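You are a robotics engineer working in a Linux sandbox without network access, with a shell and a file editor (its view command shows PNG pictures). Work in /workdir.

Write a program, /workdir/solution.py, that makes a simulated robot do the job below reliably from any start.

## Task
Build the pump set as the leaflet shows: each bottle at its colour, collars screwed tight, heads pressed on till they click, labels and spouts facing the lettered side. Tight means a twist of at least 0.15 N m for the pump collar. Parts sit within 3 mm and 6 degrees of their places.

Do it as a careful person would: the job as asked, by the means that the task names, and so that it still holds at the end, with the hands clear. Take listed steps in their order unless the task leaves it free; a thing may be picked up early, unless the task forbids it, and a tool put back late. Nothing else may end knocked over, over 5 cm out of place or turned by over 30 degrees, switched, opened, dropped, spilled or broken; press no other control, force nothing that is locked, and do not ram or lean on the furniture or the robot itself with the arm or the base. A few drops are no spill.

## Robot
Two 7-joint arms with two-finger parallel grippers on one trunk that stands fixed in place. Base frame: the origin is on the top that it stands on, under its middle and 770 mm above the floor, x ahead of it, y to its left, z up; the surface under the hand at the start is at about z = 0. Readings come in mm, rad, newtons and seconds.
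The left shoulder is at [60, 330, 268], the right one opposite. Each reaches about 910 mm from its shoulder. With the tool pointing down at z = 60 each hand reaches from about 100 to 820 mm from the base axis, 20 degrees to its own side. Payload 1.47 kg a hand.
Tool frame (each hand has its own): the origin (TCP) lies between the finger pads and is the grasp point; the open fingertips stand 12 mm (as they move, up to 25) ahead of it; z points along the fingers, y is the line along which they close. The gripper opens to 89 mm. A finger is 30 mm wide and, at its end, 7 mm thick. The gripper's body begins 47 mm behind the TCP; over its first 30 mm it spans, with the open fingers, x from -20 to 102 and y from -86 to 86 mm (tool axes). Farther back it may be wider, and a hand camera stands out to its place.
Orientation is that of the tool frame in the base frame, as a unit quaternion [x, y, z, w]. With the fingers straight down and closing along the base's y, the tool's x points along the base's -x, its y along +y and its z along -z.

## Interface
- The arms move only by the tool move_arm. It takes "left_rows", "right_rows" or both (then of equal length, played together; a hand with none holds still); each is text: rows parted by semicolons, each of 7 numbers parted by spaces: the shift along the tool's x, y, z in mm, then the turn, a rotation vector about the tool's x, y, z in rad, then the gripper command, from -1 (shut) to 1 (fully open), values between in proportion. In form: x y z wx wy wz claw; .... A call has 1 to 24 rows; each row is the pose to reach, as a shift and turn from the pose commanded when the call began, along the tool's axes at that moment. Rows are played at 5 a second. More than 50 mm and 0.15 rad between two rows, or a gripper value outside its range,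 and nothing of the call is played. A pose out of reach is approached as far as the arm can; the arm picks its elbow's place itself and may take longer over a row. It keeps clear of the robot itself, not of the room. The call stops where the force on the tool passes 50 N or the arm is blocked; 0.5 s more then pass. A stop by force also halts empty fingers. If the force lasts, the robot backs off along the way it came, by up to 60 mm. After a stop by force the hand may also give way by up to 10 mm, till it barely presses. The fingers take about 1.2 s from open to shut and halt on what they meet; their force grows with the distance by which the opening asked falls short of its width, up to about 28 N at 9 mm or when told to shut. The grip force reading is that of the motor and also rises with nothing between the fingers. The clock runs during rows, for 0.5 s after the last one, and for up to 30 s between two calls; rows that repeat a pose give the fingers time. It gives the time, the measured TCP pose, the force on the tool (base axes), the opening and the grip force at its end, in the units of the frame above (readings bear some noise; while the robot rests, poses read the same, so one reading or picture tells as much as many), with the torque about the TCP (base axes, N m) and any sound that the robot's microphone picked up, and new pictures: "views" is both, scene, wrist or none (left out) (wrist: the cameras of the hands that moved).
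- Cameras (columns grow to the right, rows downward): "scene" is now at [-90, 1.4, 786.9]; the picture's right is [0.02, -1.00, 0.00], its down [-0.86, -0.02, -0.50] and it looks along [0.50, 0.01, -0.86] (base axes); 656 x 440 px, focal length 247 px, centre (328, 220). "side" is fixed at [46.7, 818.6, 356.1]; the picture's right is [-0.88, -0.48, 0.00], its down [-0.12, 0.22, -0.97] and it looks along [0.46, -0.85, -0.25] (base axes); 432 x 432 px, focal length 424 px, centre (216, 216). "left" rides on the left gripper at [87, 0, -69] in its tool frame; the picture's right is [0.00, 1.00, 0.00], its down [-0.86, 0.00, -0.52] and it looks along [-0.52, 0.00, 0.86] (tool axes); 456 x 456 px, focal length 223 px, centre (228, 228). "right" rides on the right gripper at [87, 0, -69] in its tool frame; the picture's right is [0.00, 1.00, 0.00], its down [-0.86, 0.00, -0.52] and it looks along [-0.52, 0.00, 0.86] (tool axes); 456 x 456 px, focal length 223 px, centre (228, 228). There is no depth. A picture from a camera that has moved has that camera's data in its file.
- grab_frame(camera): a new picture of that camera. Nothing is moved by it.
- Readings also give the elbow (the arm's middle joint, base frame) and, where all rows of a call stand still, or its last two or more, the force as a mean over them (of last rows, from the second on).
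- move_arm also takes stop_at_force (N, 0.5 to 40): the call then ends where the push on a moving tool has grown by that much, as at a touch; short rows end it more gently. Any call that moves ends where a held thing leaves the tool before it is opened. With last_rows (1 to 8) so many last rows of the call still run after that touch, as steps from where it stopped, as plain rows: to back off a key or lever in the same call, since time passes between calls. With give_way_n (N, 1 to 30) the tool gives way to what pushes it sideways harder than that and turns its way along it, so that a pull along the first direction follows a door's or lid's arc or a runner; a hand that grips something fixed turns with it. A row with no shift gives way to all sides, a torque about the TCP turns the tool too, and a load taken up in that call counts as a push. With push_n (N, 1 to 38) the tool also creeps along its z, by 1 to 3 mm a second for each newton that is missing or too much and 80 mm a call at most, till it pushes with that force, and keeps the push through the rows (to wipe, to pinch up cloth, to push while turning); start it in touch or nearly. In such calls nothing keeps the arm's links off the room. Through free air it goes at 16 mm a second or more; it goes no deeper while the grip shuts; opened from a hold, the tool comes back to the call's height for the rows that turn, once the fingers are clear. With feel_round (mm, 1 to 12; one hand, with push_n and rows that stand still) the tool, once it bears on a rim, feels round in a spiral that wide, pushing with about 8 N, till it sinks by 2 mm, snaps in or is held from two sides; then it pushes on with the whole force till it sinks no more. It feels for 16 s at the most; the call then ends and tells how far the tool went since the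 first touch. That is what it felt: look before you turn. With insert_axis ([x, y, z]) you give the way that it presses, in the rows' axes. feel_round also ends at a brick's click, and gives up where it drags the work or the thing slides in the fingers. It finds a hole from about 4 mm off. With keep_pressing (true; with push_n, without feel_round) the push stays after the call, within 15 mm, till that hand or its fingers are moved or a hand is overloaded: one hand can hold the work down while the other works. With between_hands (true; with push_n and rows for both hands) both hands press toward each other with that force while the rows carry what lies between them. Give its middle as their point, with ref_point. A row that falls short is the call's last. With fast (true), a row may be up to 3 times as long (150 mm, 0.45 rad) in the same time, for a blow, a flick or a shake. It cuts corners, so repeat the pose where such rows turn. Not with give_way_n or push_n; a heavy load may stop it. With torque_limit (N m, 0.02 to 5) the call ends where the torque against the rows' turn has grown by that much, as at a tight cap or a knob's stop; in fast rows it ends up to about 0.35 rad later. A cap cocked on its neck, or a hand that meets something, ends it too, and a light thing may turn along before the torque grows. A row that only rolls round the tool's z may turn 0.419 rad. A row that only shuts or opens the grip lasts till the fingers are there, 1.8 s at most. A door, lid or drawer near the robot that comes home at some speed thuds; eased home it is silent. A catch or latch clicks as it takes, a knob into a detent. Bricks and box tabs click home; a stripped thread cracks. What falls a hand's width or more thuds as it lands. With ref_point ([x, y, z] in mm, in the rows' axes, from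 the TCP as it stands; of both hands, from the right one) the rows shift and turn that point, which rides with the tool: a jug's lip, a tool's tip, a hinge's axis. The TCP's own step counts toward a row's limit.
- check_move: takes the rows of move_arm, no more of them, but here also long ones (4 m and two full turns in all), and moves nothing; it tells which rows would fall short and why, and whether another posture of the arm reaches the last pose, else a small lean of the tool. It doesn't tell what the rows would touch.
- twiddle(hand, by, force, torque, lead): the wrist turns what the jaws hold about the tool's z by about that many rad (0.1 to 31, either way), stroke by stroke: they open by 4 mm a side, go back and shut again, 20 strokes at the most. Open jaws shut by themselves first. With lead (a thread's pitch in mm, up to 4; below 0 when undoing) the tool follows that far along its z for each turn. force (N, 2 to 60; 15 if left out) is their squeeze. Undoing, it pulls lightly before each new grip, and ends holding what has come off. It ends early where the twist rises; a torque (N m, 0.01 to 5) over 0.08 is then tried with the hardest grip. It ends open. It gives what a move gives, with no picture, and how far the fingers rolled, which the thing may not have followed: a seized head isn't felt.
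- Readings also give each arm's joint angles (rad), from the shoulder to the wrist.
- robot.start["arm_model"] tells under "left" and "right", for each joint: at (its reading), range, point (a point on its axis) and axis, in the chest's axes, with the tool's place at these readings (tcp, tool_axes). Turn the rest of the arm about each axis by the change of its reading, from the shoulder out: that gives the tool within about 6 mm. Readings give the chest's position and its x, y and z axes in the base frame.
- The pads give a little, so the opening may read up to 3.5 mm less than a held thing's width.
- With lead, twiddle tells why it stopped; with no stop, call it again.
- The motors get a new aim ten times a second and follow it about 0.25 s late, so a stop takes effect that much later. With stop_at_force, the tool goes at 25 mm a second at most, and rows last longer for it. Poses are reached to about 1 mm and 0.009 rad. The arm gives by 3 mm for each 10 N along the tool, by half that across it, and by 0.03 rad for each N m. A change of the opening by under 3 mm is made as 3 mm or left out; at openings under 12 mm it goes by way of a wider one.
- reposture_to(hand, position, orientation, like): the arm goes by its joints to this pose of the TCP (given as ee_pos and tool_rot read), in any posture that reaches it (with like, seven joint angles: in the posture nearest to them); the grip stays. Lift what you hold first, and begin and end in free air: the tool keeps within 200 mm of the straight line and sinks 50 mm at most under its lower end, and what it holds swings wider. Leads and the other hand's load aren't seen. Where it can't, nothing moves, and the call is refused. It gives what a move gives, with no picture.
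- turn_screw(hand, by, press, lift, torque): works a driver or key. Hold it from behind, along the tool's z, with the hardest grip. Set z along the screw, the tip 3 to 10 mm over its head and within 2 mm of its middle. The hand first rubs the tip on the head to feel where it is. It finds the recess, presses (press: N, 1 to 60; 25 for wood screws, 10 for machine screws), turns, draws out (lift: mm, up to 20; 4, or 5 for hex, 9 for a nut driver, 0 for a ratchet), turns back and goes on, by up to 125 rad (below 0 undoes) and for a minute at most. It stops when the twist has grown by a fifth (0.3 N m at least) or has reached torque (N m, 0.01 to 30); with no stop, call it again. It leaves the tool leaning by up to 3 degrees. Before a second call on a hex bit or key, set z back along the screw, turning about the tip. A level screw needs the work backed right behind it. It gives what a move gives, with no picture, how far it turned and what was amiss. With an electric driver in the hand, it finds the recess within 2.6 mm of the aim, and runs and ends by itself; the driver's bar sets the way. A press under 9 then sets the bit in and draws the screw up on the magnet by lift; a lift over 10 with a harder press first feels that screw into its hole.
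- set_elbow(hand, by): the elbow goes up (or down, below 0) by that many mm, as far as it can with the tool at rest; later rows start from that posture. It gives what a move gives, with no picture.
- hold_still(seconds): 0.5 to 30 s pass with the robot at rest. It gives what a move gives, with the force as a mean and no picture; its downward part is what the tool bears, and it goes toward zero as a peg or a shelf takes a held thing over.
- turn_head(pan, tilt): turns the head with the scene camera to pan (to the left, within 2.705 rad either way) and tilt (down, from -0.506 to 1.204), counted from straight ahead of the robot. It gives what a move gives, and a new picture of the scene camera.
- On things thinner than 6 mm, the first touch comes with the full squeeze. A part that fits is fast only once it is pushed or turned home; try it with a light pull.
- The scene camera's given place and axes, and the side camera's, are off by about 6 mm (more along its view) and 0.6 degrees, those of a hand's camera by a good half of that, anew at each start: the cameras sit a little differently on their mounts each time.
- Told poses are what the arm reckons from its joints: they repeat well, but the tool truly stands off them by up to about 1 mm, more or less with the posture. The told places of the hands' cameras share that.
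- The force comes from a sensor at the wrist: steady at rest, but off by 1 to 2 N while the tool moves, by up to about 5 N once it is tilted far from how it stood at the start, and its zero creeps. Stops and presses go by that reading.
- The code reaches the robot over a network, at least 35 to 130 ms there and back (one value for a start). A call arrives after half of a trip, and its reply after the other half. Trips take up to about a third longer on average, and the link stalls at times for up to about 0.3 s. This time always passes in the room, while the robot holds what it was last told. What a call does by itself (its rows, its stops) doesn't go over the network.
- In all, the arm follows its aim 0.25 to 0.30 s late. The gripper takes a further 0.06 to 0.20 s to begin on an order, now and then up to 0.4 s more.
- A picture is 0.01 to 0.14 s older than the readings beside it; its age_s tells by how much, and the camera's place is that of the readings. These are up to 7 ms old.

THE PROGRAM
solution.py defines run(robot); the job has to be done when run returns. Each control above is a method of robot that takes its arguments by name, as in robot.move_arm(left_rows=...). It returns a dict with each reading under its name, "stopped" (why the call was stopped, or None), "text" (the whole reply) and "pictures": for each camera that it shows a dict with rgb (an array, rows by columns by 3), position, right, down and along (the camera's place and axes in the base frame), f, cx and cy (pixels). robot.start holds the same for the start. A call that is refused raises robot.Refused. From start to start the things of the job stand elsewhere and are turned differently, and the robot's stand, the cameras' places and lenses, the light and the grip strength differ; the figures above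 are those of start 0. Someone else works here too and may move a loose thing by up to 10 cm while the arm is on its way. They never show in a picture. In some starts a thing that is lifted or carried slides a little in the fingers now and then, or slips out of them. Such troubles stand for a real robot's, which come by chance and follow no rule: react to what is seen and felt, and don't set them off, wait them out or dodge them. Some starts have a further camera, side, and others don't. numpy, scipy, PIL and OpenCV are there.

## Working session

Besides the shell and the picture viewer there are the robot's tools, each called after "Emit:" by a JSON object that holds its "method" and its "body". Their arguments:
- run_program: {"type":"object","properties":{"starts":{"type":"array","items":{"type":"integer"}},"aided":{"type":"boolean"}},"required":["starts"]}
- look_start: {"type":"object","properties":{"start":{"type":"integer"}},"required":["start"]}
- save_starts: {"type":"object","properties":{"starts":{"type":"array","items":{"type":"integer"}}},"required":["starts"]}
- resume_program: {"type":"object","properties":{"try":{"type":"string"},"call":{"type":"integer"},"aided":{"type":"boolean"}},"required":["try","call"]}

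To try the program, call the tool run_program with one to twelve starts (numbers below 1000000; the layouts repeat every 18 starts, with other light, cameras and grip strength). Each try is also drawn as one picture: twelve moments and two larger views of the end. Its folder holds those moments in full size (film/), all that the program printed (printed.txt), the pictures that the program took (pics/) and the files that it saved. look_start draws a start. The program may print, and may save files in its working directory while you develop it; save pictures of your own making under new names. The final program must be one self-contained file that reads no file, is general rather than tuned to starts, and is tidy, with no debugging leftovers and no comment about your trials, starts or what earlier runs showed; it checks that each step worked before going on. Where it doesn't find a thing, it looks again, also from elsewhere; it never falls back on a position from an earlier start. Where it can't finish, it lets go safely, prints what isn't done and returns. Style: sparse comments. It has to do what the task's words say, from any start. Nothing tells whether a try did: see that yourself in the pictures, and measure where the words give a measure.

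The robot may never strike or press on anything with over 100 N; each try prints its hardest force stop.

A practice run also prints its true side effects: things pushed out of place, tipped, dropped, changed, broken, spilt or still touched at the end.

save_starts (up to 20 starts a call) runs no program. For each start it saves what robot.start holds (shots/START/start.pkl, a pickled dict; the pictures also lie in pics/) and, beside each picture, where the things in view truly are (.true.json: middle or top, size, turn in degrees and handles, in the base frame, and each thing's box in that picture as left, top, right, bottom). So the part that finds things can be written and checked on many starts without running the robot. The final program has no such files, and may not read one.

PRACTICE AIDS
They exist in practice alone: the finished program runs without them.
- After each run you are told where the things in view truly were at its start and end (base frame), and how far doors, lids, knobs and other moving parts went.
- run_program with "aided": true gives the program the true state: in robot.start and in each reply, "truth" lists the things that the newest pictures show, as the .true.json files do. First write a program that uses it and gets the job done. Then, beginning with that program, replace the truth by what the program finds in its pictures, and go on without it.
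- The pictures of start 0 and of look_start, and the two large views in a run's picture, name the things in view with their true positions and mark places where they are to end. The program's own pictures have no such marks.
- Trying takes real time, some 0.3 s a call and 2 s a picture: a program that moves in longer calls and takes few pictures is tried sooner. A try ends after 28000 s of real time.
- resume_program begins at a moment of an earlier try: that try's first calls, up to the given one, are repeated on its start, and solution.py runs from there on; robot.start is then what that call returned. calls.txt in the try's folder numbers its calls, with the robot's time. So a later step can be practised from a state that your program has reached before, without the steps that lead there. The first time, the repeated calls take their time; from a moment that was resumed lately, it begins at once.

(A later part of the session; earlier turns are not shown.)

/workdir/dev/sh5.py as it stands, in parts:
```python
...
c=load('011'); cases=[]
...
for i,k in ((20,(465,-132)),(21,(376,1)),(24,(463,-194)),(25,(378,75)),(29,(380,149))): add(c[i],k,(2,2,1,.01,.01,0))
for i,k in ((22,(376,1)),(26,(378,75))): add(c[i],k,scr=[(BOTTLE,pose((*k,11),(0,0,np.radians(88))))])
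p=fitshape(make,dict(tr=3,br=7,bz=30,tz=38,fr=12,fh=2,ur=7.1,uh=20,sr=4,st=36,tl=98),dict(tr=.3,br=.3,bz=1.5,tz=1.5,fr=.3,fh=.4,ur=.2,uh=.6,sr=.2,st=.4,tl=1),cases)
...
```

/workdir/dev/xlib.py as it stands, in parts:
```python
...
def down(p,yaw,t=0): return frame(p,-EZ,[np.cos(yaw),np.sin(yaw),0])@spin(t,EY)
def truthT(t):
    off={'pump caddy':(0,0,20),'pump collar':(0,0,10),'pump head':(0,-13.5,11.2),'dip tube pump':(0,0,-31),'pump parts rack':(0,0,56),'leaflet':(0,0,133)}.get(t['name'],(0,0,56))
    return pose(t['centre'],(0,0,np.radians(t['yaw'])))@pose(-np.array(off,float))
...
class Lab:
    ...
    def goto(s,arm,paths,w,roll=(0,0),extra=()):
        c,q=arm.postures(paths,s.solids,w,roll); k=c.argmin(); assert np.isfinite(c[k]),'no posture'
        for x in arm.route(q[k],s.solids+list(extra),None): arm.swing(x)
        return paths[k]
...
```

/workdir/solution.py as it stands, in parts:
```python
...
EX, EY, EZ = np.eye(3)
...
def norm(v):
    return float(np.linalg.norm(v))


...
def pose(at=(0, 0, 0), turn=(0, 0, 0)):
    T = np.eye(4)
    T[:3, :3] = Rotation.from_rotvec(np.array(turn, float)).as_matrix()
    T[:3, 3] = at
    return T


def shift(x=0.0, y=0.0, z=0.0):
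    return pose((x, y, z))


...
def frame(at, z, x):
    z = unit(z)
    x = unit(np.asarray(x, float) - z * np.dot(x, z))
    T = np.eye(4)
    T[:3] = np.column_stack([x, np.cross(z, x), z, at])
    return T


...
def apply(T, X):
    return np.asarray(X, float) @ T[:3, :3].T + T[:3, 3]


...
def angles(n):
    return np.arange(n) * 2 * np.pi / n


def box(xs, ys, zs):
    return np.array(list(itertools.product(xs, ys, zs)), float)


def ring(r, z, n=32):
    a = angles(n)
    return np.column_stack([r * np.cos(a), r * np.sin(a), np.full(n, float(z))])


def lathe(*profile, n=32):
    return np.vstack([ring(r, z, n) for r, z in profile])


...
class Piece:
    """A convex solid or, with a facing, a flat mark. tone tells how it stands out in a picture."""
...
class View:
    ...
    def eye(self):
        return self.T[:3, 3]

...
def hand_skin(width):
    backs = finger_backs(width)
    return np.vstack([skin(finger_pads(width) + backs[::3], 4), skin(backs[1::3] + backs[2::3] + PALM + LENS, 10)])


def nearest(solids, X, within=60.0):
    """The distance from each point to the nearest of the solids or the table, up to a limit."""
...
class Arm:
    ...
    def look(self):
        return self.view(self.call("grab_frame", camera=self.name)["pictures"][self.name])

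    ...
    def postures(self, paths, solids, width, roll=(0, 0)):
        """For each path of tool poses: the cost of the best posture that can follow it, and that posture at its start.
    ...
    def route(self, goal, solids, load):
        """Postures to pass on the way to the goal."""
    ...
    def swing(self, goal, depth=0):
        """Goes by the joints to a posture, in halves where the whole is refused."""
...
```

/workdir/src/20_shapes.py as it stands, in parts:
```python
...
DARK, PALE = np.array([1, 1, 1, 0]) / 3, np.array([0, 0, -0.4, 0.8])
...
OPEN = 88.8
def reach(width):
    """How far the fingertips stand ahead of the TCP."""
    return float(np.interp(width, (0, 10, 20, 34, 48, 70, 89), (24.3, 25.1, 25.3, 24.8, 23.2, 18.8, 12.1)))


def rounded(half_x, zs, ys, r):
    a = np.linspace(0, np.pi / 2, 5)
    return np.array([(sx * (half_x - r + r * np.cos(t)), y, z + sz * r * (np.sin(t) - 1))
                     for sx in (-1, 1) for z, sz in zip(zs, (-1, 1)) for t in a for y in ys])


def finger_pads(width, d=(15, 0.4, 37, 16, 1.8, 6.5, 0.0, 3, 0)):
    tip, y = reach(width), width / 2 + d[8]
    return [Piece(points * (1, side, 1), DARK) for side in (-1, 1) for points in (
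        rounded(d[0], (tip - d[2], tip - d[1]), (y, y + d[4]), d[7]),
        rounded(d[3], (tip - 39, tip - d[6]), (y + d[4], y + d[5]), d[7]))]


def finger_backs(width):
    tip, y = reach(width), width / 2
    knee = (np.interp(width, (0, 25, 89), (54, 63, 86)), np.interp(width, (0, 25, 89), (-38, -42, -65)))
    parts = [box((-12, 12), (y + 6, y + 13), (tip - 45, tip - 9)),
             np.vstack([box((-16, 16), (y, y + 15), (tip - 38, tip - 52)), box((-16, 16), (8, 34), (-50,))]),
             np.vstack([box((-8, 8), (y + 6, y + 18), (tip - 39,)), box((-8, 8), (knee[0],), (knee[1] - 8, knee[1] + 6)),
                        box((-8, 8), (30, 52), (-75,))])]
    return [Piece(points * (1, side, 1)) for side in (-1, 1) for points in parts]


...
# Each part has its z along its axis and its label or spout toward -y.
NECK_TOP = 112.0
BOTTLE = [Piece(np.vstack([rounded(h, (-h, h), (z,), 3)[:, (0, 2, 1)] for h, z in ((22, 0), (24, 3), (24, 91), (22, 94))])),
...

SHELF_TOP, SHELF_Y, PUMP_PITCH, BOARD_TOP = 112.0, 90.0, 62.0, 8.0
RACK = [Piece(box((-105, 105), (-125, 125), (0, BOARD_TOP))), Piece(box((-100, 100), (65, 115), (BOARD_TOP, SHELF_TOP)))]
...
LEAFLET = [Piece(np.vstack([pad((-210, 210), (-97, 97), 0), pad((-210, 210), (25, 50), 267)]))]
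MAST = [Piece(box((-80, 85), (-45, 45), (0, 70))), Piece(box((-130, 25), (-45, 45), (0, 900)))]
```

View /workdir/dev/a.png

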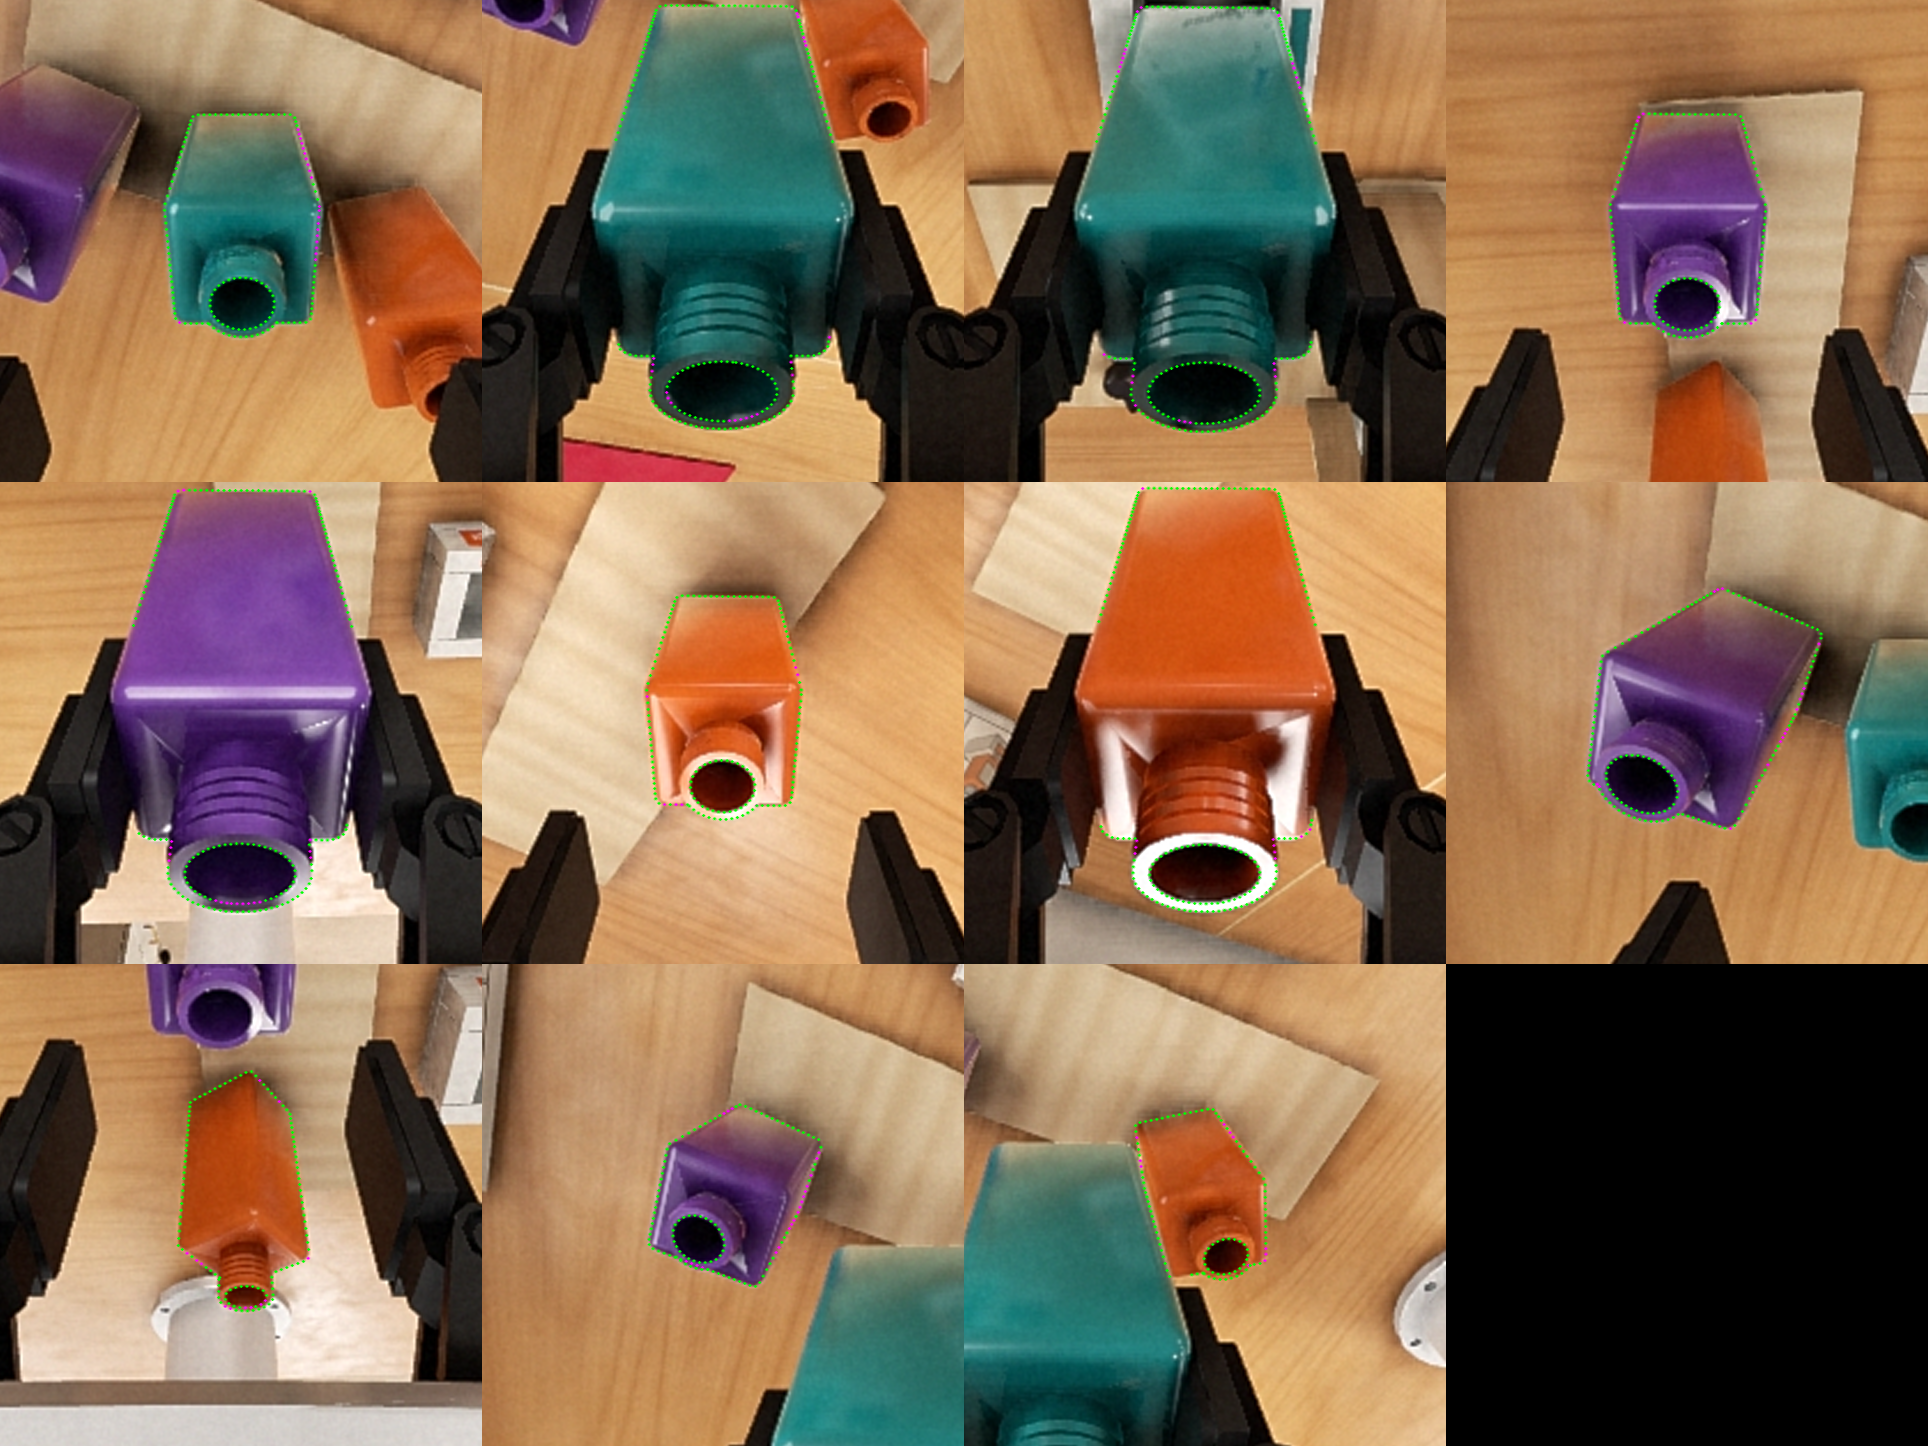

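View /workdir/dev/b.png

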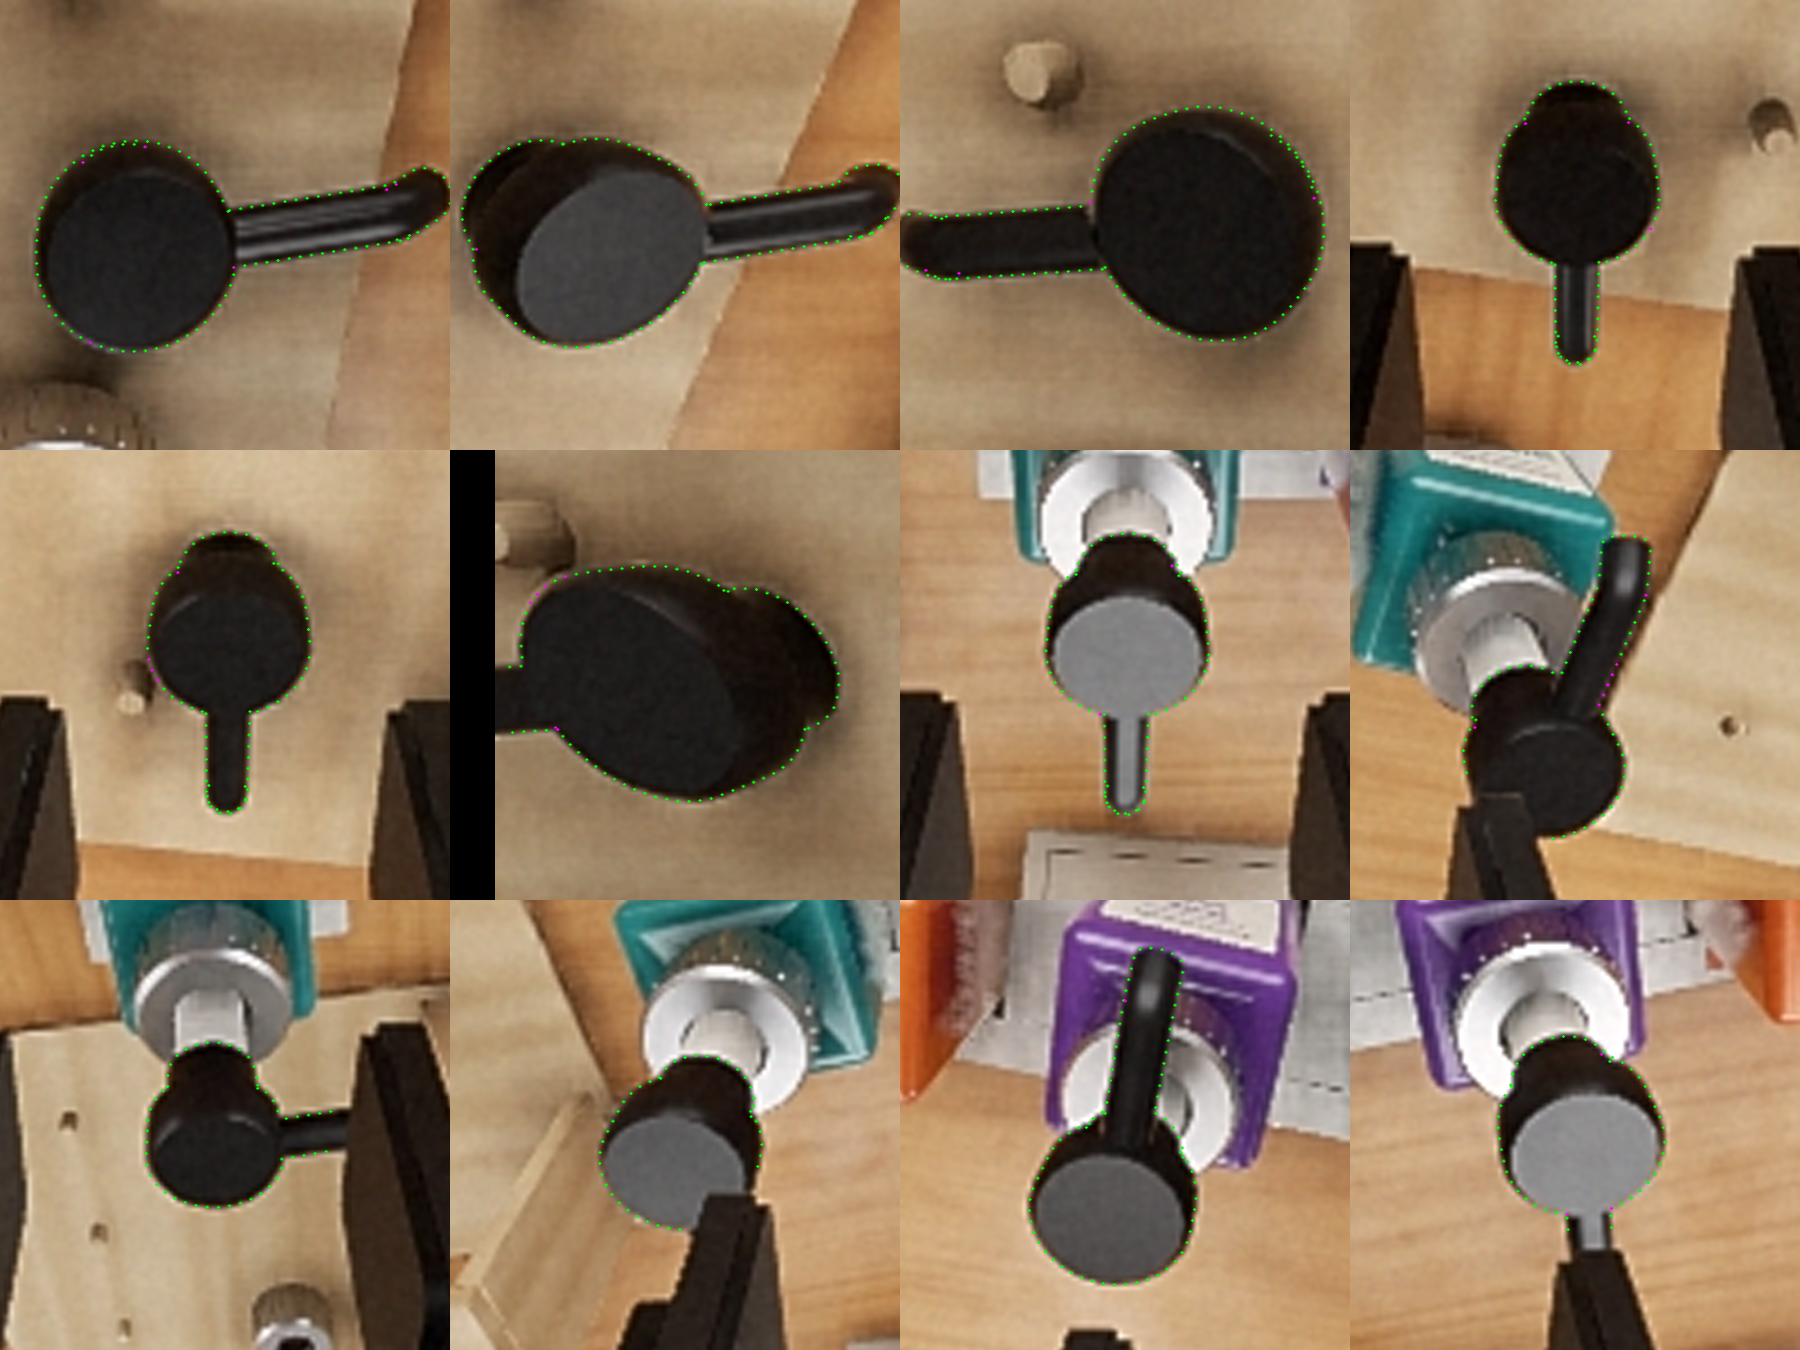

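```bash
cd /workdir; sed -i 's/scr=\[(BOTTLE,/scr=[(BOTTLE[:2],/' dev/sh5.py; python3 dev/sh5.py; cat /tmp/a.txt; python3 -c "
import cv2,numpy as np
a=cv2.imread('dev/a.png');b=cv2.imread('dev/b.png')
cv2.imwrite('dev/c.png',cv2.resize(np.vstack([a,b]),None,fx=.62,fy=.62,interpolation=cv2.INTER_AREA))"
```

```text
0 0.728 {'tr': 3, 'br': 7.6, 'bz': 28.5, 'tz': 38, 'fr': 12, 'fh': 2.4, 'ur': 7.3, 'uh': 19.4, 'sr': 4, 'st': 35.6, 'tl': 97.0}
1 0.738 {'tr': 3.15, 'br': 7.6, 'bz': 28.5, 'tz': 38.75, 'fr': 11.85, 'fh': 2.6, 'ur': 7.2, 'uh': 19.4, 'sr': 4, 'st': 35.6, 'tl': 97.0}
2 0.737 {'tr': 3.15, 'br': 7.6, 'bz': 28.5, 'tz': 38.75, 'fr': 11.85, 'fh': 2.6, 'ur': 7.2, 'uh': 19.4, 'sr': 4, 'st': 35.6, 'tl': 97.0}
[ 0.3 -0.8  0. ] yaw 0.0 tilt 0.0 0.84
[ 0.3 -0.1  0. ] yaw -0.0 tilt 0.0 0.93
[-0.1 -0.3  0. ] yaw -0.0 tilt 0.0 0.92
[-0.  -0.7  0. ] yaw -0.0 tilt 0.0 0.98
[-0.1 -0.5 -0. ] yaw 0.0 tilt 0.0 0.82
[-0.  -0.5  0.1] yaw 0.0 tilt 0.3 0.76
[-0.3 -0.5 -0.1] yaw 0.0 tilt 0.3 0.76
[-0.3 -0.1 -0.1] yaw -0.0 tilt 0.3 0.72
[-0.1 -0.2 -0.3] yaw 0.0 tilt 0.2 0.88
[ 0.1 -0.3 -0.3] yaw -0.0 tilt 0.3 0.9
[ 0.2 -0.2  0. ] yaw -0.0 tilt 0.0 0.72
[-0.5 -0.2  0.1] yaw 0.0 tilt 0.0 0.95
0 0.826 {'r': 17, 'h': 20, 'ch': 5.0, 'tr': 15.6, 'hr': 8.3, 'b0': 0.3}
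1 0.827 {'r': 17, 'h': 20, 'ch': 5.0, 'tr': 15.6, 'hr': 8.3, 'b0': 0.05}
2 0.833 {'r': 16.9, 'h': 20, 'ch': 5.0, 'tr': 15.6, 'hr': 8.2, 'b0': 0.05}
[-0.7  0.2  0. ] yaw 0.0 tilt 0.0 0.92
[-0.7 -0.4 -0. ] yaw 0.0 tilt 0.0 0.88
[-0.6  0.1  0. ] yaw -0.0 tilt 0.0 0.9
[-0.7 -0.1  0.1] yaw -0.0 tilt 0.0 0.9
[-0.7  0.4  0. ] yaw 0.0 tilt 0.0 0.9
[-0.4 -0.8 -0. ] yaw -0.0 tilt 0.0 0.89
[-0.4  0.4  0. ] yaw -0.0 tilt 0.0 0.94
[-0.5  0.3 -0. ] yaw -0.0 tilt 0.0 0.71
[-0.3 -1.1 -0.1] yaw -0.0 tilt 0.3 0.99
[ 0.2 -0.6 -0.2] yaw 0.0 tilt 0.1 0.91
[-0.6 -0.7 -0. ] yaw -0.0 tilt 0.3 0.99
[-0.2 -0.2 -0.1] yaw 0.0 tilt 0.0 0.97
```

View /workdir/dev/c.png

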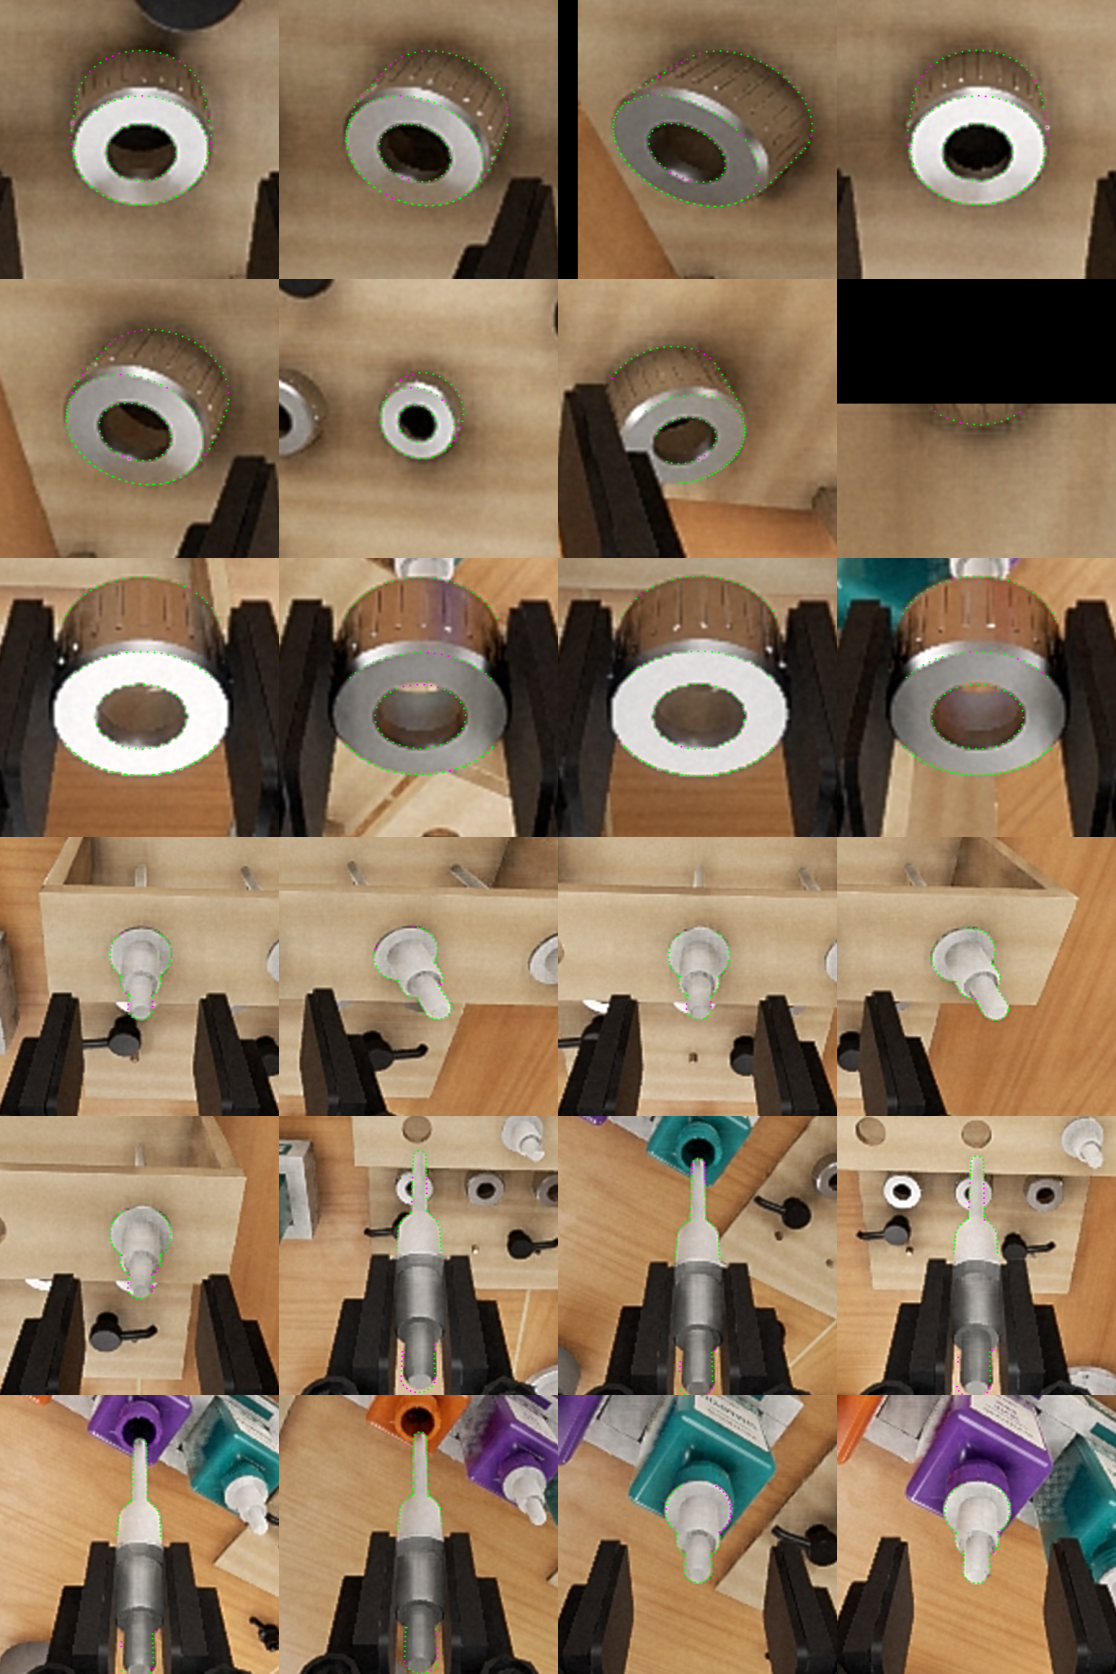

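```bash
cd /workdir; python3 - <<'E'
s=open('src/20_shapes.py').read()
a=s.index('def finger_pads'); b=s.index('def finger_backs')
s=s[:a]+'''def finger_pads(width):
    tip, y = reach(width), width / 2
    return [Piece(points * (1, side, 1), DARK) for side in (-1, 1) for points in (
        rounded(15, (tip - 37, tip - 0.4), (y, y + 1.8), 3), rounded(16, (tip - 39, tip), (y + 1.8, y + 6.5), 3))]


'''+s[b:]
a=s.index('NECK_TOP = 112.0'); b=s.index('SHELF_TOP,')
s=s[:a]+'''BOTTLE = [Piece(np.vstack([rounded(h, (-h, h), (z,), 2.6)[:, (0, 2, 1)]
                           for h, z in ((20.4, 0), (23, 2.6), (23, 91.6), (21.7, 93))])),
          Piece(lathe((12, 93), (12, 112.2))), Piece(ring(9.2, 112.2), DARK, EZ)]

PUMP = [Piece(lathe((2.6, -97), (3.1, -96), (3.1, -38.5), n=16), PALE),
        Piece(lathe((3.6, -38.5), (7.6, -28.5), (7.6, 0), n=24), PALE), Piece(lathe((11.9, 0), (11.9, 2.5)), PALE),
        Piece(lathe((7.2, 2.5), (7.2, 19.5), n=24), PALE), Piece(lathe((4, 19.5), (4, 34.7), (3.2, 35.7), n=24), PALE)]

COLLAR = [Piece(lathe((16.9, 0), (16.9, 15.5), (15.6, 20))), Piece(ring(8.2, 20), DARK, EZ), Piece(ring(15.5, 20), None, EZ)]


def tube(*spine):
    return np.vstack([apply(frame(at, way, EX), ring(3.5, 0, 12)) for at, way in spine])


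HEAD = [Piece(lathe((8.6, 0), (8.6, 11.3), n=24), DARK),
        Piece(lathe((9, 11.3), (12.2, 13), (12.2, 21.8), (11.2, 22.8)), DARK),
        Piece(tube(((0, -10, 18.9), -EY), ((0, -32.5, 17.1), (0, -1, -0.3))), DARK),
        Piece(tube(((0, -32.5, 17.1), (0, -1, -0.3)), ((0, -37.4, 12), (0, -1, -1))), DARK)]

'''+s[b:]
open('src/20_shapes.py','w').write(s)
E
cat > dev/e8.py <<'E'
def main(robot):
    lab=Lab(robot); L,R,goto=lab.L,lab.R,lab.goto
    side=([Piece(box((100,700),(-1000,-480),(0,400)))],np.eye(4))
    lab.solids=[(MAST,np.eye(4)),([Piece(box((180,900),(-480,700),(0,275)))],np.eye(4)),side]
    known={}
    def note():
        for t in robot.truth:
            key=[k for k in known if k[0]==t['name'] and (t['name'] not in('pump head','pump collar','dip tube pump') or norm(np.array(k[1])-t['centre'])<15)]
            for k in key:
                if norm(np.array(k[1])-t['centre'])>4: print('MOVED',k,t['centre'],lab.st['t'])
                del known[k]
            known[(t['name'],tuple(t['centre']))]=t
    robot.tag='survey'
    for arm,spots in ((L,[(380,90,-20),(270,190,-140),(440,340,0),(330,400,100)]),(R,[(320,-340,-100),(440,-280,0),(260,-120,140),(380,-20,20)])):
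        for x,y,a in spots:
            goto(arm,[[down((x,y,330),np.radians(a))]*2],OPEN); arm.look(); note()
    get=lambda n:[t for t in known.values() if n in t['name']]
    lab.solids=[(MAST,np.eye(4)),side,(RACK+[Piece(box((-75,75),(78,102),(112,148)))],truthT(get('rack')[0]))]+[(LEAFLET,truthT(t)) for t in get('leaflet')]
    for t in get('pump bottle'): lab.solids.append(([Piece(box((-45,45),(-45,45),(-t['centre'][2],t['centre'][2]-4)))],pose(t['centre'])))
    def around(arm,at,azs,w=OPEN):
        for a in azs:
            paths=[[down(np.array(at)+(0,0,dz),a+d,t)@shift(z=0)]*2 for dz in(0,40) for d in(0,-.3,.3) for t in (0,-.3,.3)]
            room=np.array([nearest(lab.solids,apply(p[0],hand_skin(OPEN))).min() for p in paths])
            c,q=arm.postures(paths,lab.solids,w); c=c+np.where(room>10,0,np.inf)+np.array([dz/40+abs(d)+2*abs(t) for dz in(0,40) for d in(0,-.3,.3) for t in (0,-.3,.3)])
            k=c.argmin()
            if not np.isfinite(c[k]): print('no view',at,a); continue
            try:
                for x in arm.route(q[k],lab.solids,None): arm.swing(x)
            except Setback as e: print('setback',e,at,a); continue
            arm.look(); note()
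    def out(arm,at): v=np.array(at)-arm.chain.points[0]; return np.arctan2(v[1],v[0])
    for arm in (R,L):
        robot.tag='cal'; c=np.array(get('caddy')[0]['centre'])+(0,0,130); a=out(arm,c); around(arm,c,(a-2.1,a,a+2.1))
        robot.tag='close'
        if arm is R:
            for t in get('pump head')+get('pump collar'):
                if t['tilt']>5 or t['centre'][2]<17 or t is get('pump head')[0]:
                    c=np.array(t['centre'])+(0,0,85); a=out(arm,c); around(arm,c,(a-1.6,a,a+1.6))
            goto(R,[[down((300,-340,330),a)]*2 for a in angles(12)],OPEN)
        else:
            for t in get('pump bottle'):
                if t['tilt']>5 or t['centre'][0]<230:
                    c=np.array([*t['centre'][:2],170]); a=out(arm,c); around(arm,c,(a-1.6,a,a+1.6))
    print(list(known.values()))
E
cat src/*.py dev/xlib.py dev/e8.py > solution.py
```

```text
(no output)
```

Emit:
{"method": "run_program", "body": {"starts": [0,9,13], "aided": true}}

```text
start 0: the program ran to its end; ended at 130 s after 72 calls; force stops 0; side effects: none; picture: runs/014_start0/film.png
truly, at the start (base frame, mm): pump caddy middle [366.0, 63.0, 20.0], turned 28.0 degrees; teal pump bottle middle [343.0, 367.0, 64.0], turned 156.0 degrees; dip tube pump middle [455.0, -138.0, 81.0], turned -90.0 degrees; purple pump bottle middle [402.0, 281.0, 64.0], turned -161.0 degrees; dip tube pump middle [455.0, -200.0, 81.0], turned -90.0 degrees; orange pump bottle middle [219.0, 232.0, 24.0], turned 175.0 degrees; dip tube pump middle [455.0, -262.0, 81.0], turned -90.0 degrees; pump collar middle [335.0, -89.0, 16.0], turned 161.0 degrees; pump head middle [268.0, -100.0, 19.0], turned 149.0 degrees; pump collar middle [378.0, -225.0, 18.0],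 turned -25.0 degrees; pump head middle [281.0, -200.0, 19.0], turned -90.0 degrees; pump collar middle [378.0, -313.0, 16.0], turned -7.0 degrees; pump head middle [265.0, -353.0, 11.0], turned 56.0 degrees; striped box lid middle [305.0, -715.0, 377.0], turned -115.0 degrees; striped box middle [305.0, -715.0, 325.0], turned -115.0 degrees; sand satin eyeshadow palette lid middle [265.0, -634.0, 205.0], turned to -0.0 degrees (shut 0.0, open 115.0)
truly, at the end (base frame, mm): pump caddy middle [366.0, 63.0, 20.0], turned 28.0 degrees; teal pump bottle middle [343.0, 367.0, 64.0], turned 156.0 degrees; dip tube pump middle [457.0, -134.0, 81.0], turned -65.0 degrees; purple pump bottle middle [402.0, 281.0, 64.0], turned -161.0 degrees; dip tube pump middle [459.0, -196.0, 81.0], turned -81.0 degrees; orange pump bottle middle [219.0, 232.0, 24.0], turned 175.0 degrees; dip tube pump middle [461.0, -258.0, 81.0], turned -83.0 degrees; pump collar middle [334.0, -81.0, 14.0], turned -162.0 degrees; pump head middle [248.0, -66.0, 11.0], turned -91.0 degrees; pump collar middle [383.0, -224.0, 18.0], turned -23.0 degrees; pump head middle [286.0, -202.0, 19.0], turned -88.0 degrees; pump collar middle [382.0, -313.0, 15.0], turned -13.0 degrees; pump head middle [265.0, -353.0, 11.0], turned 56.0 degrees; bottle board middle [339.0, 332.0, 4.0], turned -99.0 degrees; hair roller middle [300.0, -554.0, 133.0], turned -180.0 degrees; hair roller middle [250.0, -554.0, 133.0], turned -180.0 degrees
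truly, parts that move: sand satin eyeshadow palette lid turns from 0 (shut) to 115 (open) degrees: -0 at the start, -0 to -0 on the way, -0 at the end
 [268.0, -100.0, 19.0], 'size': [25.0, 52.0, 22.0], 'yaw': 149.0, 'tilt': 0, 'foot_top_z': [8.0, 31.0]}, {'name': 'leaflet', 'centre': [674.0, 187.0, 133.0], 'size': [420.0, 193.0, 265.0], 'yaw': -107.0, 'tilt': 0, 'foot_top_z': [0.0, 265.0]}, {'name': 'pump parts rack', 'centre': [369.0, -199.0, 56.0], 'size': [210.0, 250.0, 112.0], 'yaw': -89.0, 'tilt': 0, 'foot_top_z': [0.0, 112.0]}, {'name': 'pump caddy', 'centre': [366.0, 63.0, 20.0], 'size': [230.0, 80.0, 40.0], 'yaw': 28.0, 'tilt': 0, 'foot_top_z': [0.0, 40.0]}, {'name': 'teal pump bottle', 'centre': [343.0, 367.0, 64.0], 'size': [48.0, 48.0, 112.0], 'yaw': 156.0, 'tilt': 0, 'foot_top_z': [8.0, 120.0]}, {'name': 'dip tube pump', 'centre': [457.0, -134.0, 81.0], 'size': [24.0, 24.0, 134.0], 'yaw': -65.0, 'tilt': 0, 'foot_top_z': [14.0, 148.0]}, {'name': 'purple pump bottle', 'centre': [402.0, 281.0, 64.0], 'size': [48.0, 48.0, 112.0], 'yaw': -161.0, 'tilt': 0, 'foot_top_z': [8.0, 120.0]}, {'name': 'dip tube pump', 'centre': [459.0, -196.0, 81.0], 'size': [24.0, 24.0, 134.0], 'yaw': -81.0, 'tilt': 0, 'foot_top_z': [14.0, 148.0]}, {'name': 'orange pump bottle', 'centre': [219.0, 232.0, 24.0], 'size': [48.0, 48.0, 112.0], 'yaw': 175.0, 'tilt': 90, 'foot_top_z': [0.0, 48.0]}, {'name': 'dip tube pump', 'centre': [461.0, -258.0, 81.0], 'size': [24.0, 24.0, 134.0], 'yaw': -83.0, 'tilt': 0, 'foot_top_z': [14.0, 148.0]}, {'name': 'pump collar', 'centre': [334.0, -81.0, 14.0], 'size': [34.0, 34.0, 20.0], 'yaw': -162.0, 'tilt': 163, 'foot_top_z': [-1.0, 30.0]}, {'name': 'pump head', 'centre': [248.0, -66.0, 11.0], 'size': [25.0, 52.0, 22.0], 'yaw': -91.0, 'tilt': 180, 'foot_top_z':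 [0.0, 23.0]}, {'name': 'pump collar', 'centre': [383.0, -224.0, 18.0], 'size': [34.0, 34.0, 20.0], 'yaw': -23.0, 'tilt': 0, 'foot_top_z': [8.0, 28.0]}, {'name': 'pump head', 'centre': [286.0, -202.0, 19.0], 'size': [25.0, 52.0, 22.0], 'yaw': -88.0, 'tilt': 0, 'foot_top_z': [8.0, 31.0]}, {'name': 'pump collar', 'centre': [382.0, -313.0, 15.0], 'size': [34.0, 34.0, 20.0], 'yaw': -13.0, 'tilt': 21, 'foot_top_z': [-2.0, 32.0]}, {'name': 'pump head', 'centre': [265.0, -353.0, 11.0], 'size': [25.0, 52.0, 22.0], 'yaw': 56.0, 'tilt': 180, 'foot_top_z': [0.0, 23.0]}, {'name': 'bottle board', 'centre': [339.0, 332.0, 4.0], 'size': [100.0, 270.0, 8.0], 'yaw': -99.0, 'tilt': 0, 'foot_top_z': [0.0, 8.0]}, {'name': 'hair roller', 'centre': [250.0, -554.0, 133.0], 'size': [40.0, 40.0, 60.0], 'yaw': -180.0, 'tilt': 0, 'foot_top_z': [103.0, 163.0]}]

start 9: the program ran to its end; ended at 84 s after 49 calls; force stops 0; side effects: none; picture: runs/014_start9/film.png
truly, at the start (base frame, mm): pump caddy middle [329.0, -22.0, 20.0], turned -140.0 degrees; teal pump bottle middle [362.0, 249.0, 64.0], turned 41.0 degrees; dip tube pump middle [457.0, -241.0, 81.0], turned -89.0 degrees; purple pump bottle middle [490.0, 273.0, 64.0], turned -122.0 degrees; dip tube pump middle [457.0, -303.0, 81.0], turned -89.0 degrees; orange pump bottle middle [173.0, 156.0, 24.0], turned 20.0 degrees; dip tube pump middle [458.0, -365.0, 81.0], turned -89.0 degrees; pump collar middle [381.0, -229.0, 18.0], turned 88.0 degrees; pump head middle [283.0, -243.0, 19.0], turned -89.0 degrees; pump collar middle [385.0, -342.0, 18.0], turned 84.0 degrees; pump head middle [270.0, -148.0, 11.0], turned -137.0 degrees; pump collar middle [405.0, -396.0, 18.0], turned -171.0 degrees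; pump head middle [263.0, -452.0, 9.0], turned -5.0 degrees; pump parts rack middle [367.0, -304.0, 56.0], turned -89.0 degrees; hair roller middle [350.0, -654.0, 133.0], turned -180.0 degrees; hair roller middle [300.0, -654.0, 133.0], turned -180.0 degrees
truly, at the end (base frame, mm): pump caddy middle [329.0, -22.0, 20.0], turned -140.0 degrees; teal pump bottle middle [362.0, 249.0, 64.0], turned 41.0 degrees; dip tube pump middle [457.0, -241.0, 81.0], turned -89.0 degrees; purple pump bottle middle [490.0, 273.0, 64.0], turned -122.0 degrees; dip tube pump middle [457.0, -303.0, 81.0], turned -89.0 degrees; orange pump bottle middle [173.0, 156.0, 24.0], turned 20.0 degrees; dip tube pump middle [458.0, -365.0, 81.0], turned -89.0 degrees; pump collar middle [381.0, -229.0, 18.0], turned 88.0 degrees; pump head middle [283.0, -243.0, 19.0], turned -89.0 degrees; pump collar middle [385.0, -342.0, 18.0], turned 84.0 degrees; pump head middle [270.0, -148.0, 11.0], turned -137.0 degrees; pump collar middle [405.0, -396.0, 18.0], turned -171.0 degrees; pump head middle [263.0, -452.0, 9.0], turned -5.0 degrees; bottle board middle [381.0, 246.0, 4.0], turned -86.0 degrees; pump parts rack middle [367.0, -304.0, 56.0], turned -89.0 degrees; hair roller middle [300.0, -654.0, 133.0], turned -180.0 degrees
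8670962484194
no view [ 263. -452.   94.] -0.5418670962484192
no view [ 263. -452.   94.] 1.0581329037515808
[{'name': 'leaflet', 'centre': [684.0, 18.0, 133.0], 'size': [420.0, 193.0, 265.0], 'yaw': -101.0, 'tilt': 0, 'foot_top_z': [0.0, 265.0]}, {'name': 'pump caddy', 'centre': [329.0, -22.0, 20.0], 'size': [230.0, 80.0, 40.0], 'yaw': -140.0, 'tilt': 0, 'foot_top_z': [0.0, 40.0]}, {'name': 'teal pump bottle', 'centre': [362.0, 249.0, 64.0], 'size': [48.0, 48.0, 112.0], 'yaw': 41.0, 'tilt': 0, 'foot_top_z': [8.0, 120.0]}, {'name': 'dip tube pump', 'centre': [457.0, -241.0, 81.0], 'size': [24.0, 24.0, 134.0], 'yaw': -89.0, 'tilt': 0, 'foot_top_z': [14.0, 148.0]}, {'name': 'purple pump bottle', 'centre': [490.0, 273.0, 64.0], 'size': [48.0, 48.0, 112.0], 'yaw': -122.0, 'tilt': 0, 'foot_top_z': [8.0, 120.0]}, {'name': 'dip tube pump', 'centre': [457.0, -303.0, 81.0], 'size': [24.0, 24.0, 134.0], 'yaw': -89.0, 'tilt': 0, 'foot_top_z': [14.0, 148.0]}, {'name': 'orange pump bottle', 'centre': [173.0, 156.0, 24.0], 'size': [48.0, 48.0, 112.0], 'yaw': 20.0, 'tilt': 90, 'foot_top_z': [0.0, 48.0]}, {'name': 'dip tube pump', 'centre': [458.0, -365.0, 81.0], 'size': [24.0, 24.0, 134.0], 'yaw': -89.0, 'tilt': 0, 'foot_top_z': [14.0, 148.0]}, {'name': 'pump collar', 'centre': [381.0, -229.0, 18.0], 'size': [34.0, 34.0, 20.0], 'yaw': 88.0, 'tilt': 0, 'foot_top_z': [8.0, 28.0]}, {'name': 'pump head', 'centre': [283.0, -243.0, 19.0], 'size': [25.0, 52.0, 22.0], 'yaw': -89.0, 'tilt': 0, 'foot_top_z': [8.0, 31.0]}, {'name': 'pump collar', 'centre': [385.0, -342.0, 18.0], 'size': [34.0, 34.0, 20.0], 'yaw': 84.0, 'tilt': 0, 'foot_top_z': [8.0, 28.0]}, {'name': 'pump head', 'centre': [270.0, -148.0, 11.0], 'size': [25.0, 52.0, 22.0], 'yaw': -137.0, 'tilt': 180, 'foot_top_z': [0.0, 23.0]}, {'name':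 'pump collar', 'centre': [405.0, -396.0, 18.0], 'size': [34.0, 34.0, 20.0], 'yaw': -171.0, 'tilt': 0, 'foot_top_z': [8.0, 28.0]}, {'name': 'pump head', 'centre': [263.0, -452.0, 9.0], 'size': [25.0, 52.0, 22.0], 'yaw': -5.0, 'tilt': 90, 'foot_top_z': [-9.0, 27.0]}, {'name': 'bottle board', 'centre': [381.0, 246.0, 4.0], 'size': [100.0, 270.0, 8.0], 'yaw': -86.0, 'tilt': 0, 'foot_top_z': [0.0, 8.0]}, {'name': 'pump parts rack', 'centre': [367.0, -304.0, 56.0], 'size': [210.0, 250.0, 112.0], 'yaw': -89.0, 'tilt': 0, 'foot_top_z': [0.0, 112.0]}, {'name': 'hair roller', 'centre': [300.0, -654.0, 133.0], 'size': [40.0, 40.0, 60.0], 'yaw': -180.0, 'tilt': 0, 'foot_top_z': [103.0, 163.0]}]

start 13: the program crashed; ended at 55 s after 29 calls; force stops 0; side effects: none; picture: runs/014_start13/film.png
truly, at the start (base frame, mm): pump caddy middle [260.0, 206.0, 20.0], turned -159.0 degrees; teal pump bottle middle [262.0, 363.0, 64.0], turned 141.0 degrees; dip tube pump middle [312.0, -79.0, 81.0], turned -90.0 degrees; purple pump bottle middle [342.0, 378.0, 64.0], turned -137.0 degrees; dip tube pump middle [312.0, -141.0, 81.0], turned -90.0 degrees; orange pump bottle middle [166.0, 426.0, 64.0], turned -99.0 degrees; dip tube pump middle [312.0, -203.0, 81.0], turned -90.0 degrees; pump collar middle [239.0, -31.0, 16.0], turned -142.0 degrees; pump head middle [166.0, -30.0, 19.0], turned -180.0 degrees; pump collar middle [182.0, -188.0, 18.0], turned -179.0 degrees; pump head middle [130.0, -123.0, 19.0], turned -33.0 degrees; pump collar middle [250.0, -229.0, 18.0], turned 148.0 degrees; pump head middle [172.0, -238.0, 19.0], turned 81.0 degrees; leaflet middle [560.0, 155.0, 133.0], turned -92.0 degrees; pump parts rack middle [222.0,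 -141.0, 56.0], turned -90.0 degrees; bottle board middle [264.0, 392.0, 4.0], turned -87.0 degrees
truly, at the end (base frame, mm): pump caddy middle [260.0, 206.0, 20.0], turned -159.0 degrees; teal pump bottle middle [262.0, 363.0, 64.0], turned 141.0 degrees; dip tube pump middle [312.0, -79.0, 81.0], turned -90.0 degrees; purple pump bottle middle [342.0, 378.0, 64.0], turned -137.0 degrees; dip tube pump middle [312.0, -141.0, 81.0], turned -90.0 degrees; orange pump bottle middle [166.0, 426.0, 64.0], turned -99.0 degrees; dip tube pump middle [312.0, -203.0, 81.0], turned -90.0 degrees; pump collar middle [239.0, -31.0, 16.0], turned -142.0 degrees; pump head middle [166.0, -30.0, 19.0], turned -180.0 degrees; pump collar middle [182.0, -188.0, 18.0], turned -179.0 degrees; pump head middle [130.0, -123.0, 19.0], turned -33.0 degrees; pump collar middle [250.0, -229.0, 18.0], turned 148.0 degrees; pump head middle [172.0, -238.0, 19.0], turned 81.0 degrees; pump parts rack middle [222.0, -141.0, 56.0], turned -90.0 degrees; bottle board middle [264.0, 392.0, 4.0], turned -87.0 degrees; leaflet middle [560.0, 155.0, 133.0], turned -92.0 degrees
MOVED ('hair roller', (250.0, -504.0, 133.0)) [200.0, -504.0, 133.0] 22.1
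MOVED ('hair roller', (200.0, -504.0, 133.0)) [150.0, -504.0, 133.0] 22.1
MOVED ('hair roller', (150.0, -504.0, 133.0)) [250.0, -504.0, 133.0] 24.9
setback no free way for the right arm [166. -30. 104.] -0.3686532543634766
setback no free way for the right arm [166. -30. 104.] 2.8313467456365236
setback no free way for the right arm [239. -31. 101.] -0.5685400703151335
setback no free way for the right arm [239. -31. 101.] 2.6314599296848664
Traceback (most recent call last):
  File "solution.py", line 722, in run
    try: main(robot)
         ~~~~^^^^^^^
  File "solution.py", line 762, in main
    goto(R,[[down((300,-340,330),a)]*2 for a in angles(12)],OPEN)
    ~~~~^^^^^^^^^^^^^^^^^^^^^^^^^^^^^^^^^^^^^^^^^^^^^^^^^^^^^^^^^
  File "solution.py", line 712, in goto
    for x in arm.route(q[k],s.solids+list(extra),None): arm.swing(x)
             ~~~~~~~~~^^^^^^^^^^^^^^^^^^^^^^^^^^^^^^^^
  File "solution.py", line 630, in route
    raise Setback("no free way for the %s arm" % self.name)
<run_path>.Setback: no free way for the right arm
```

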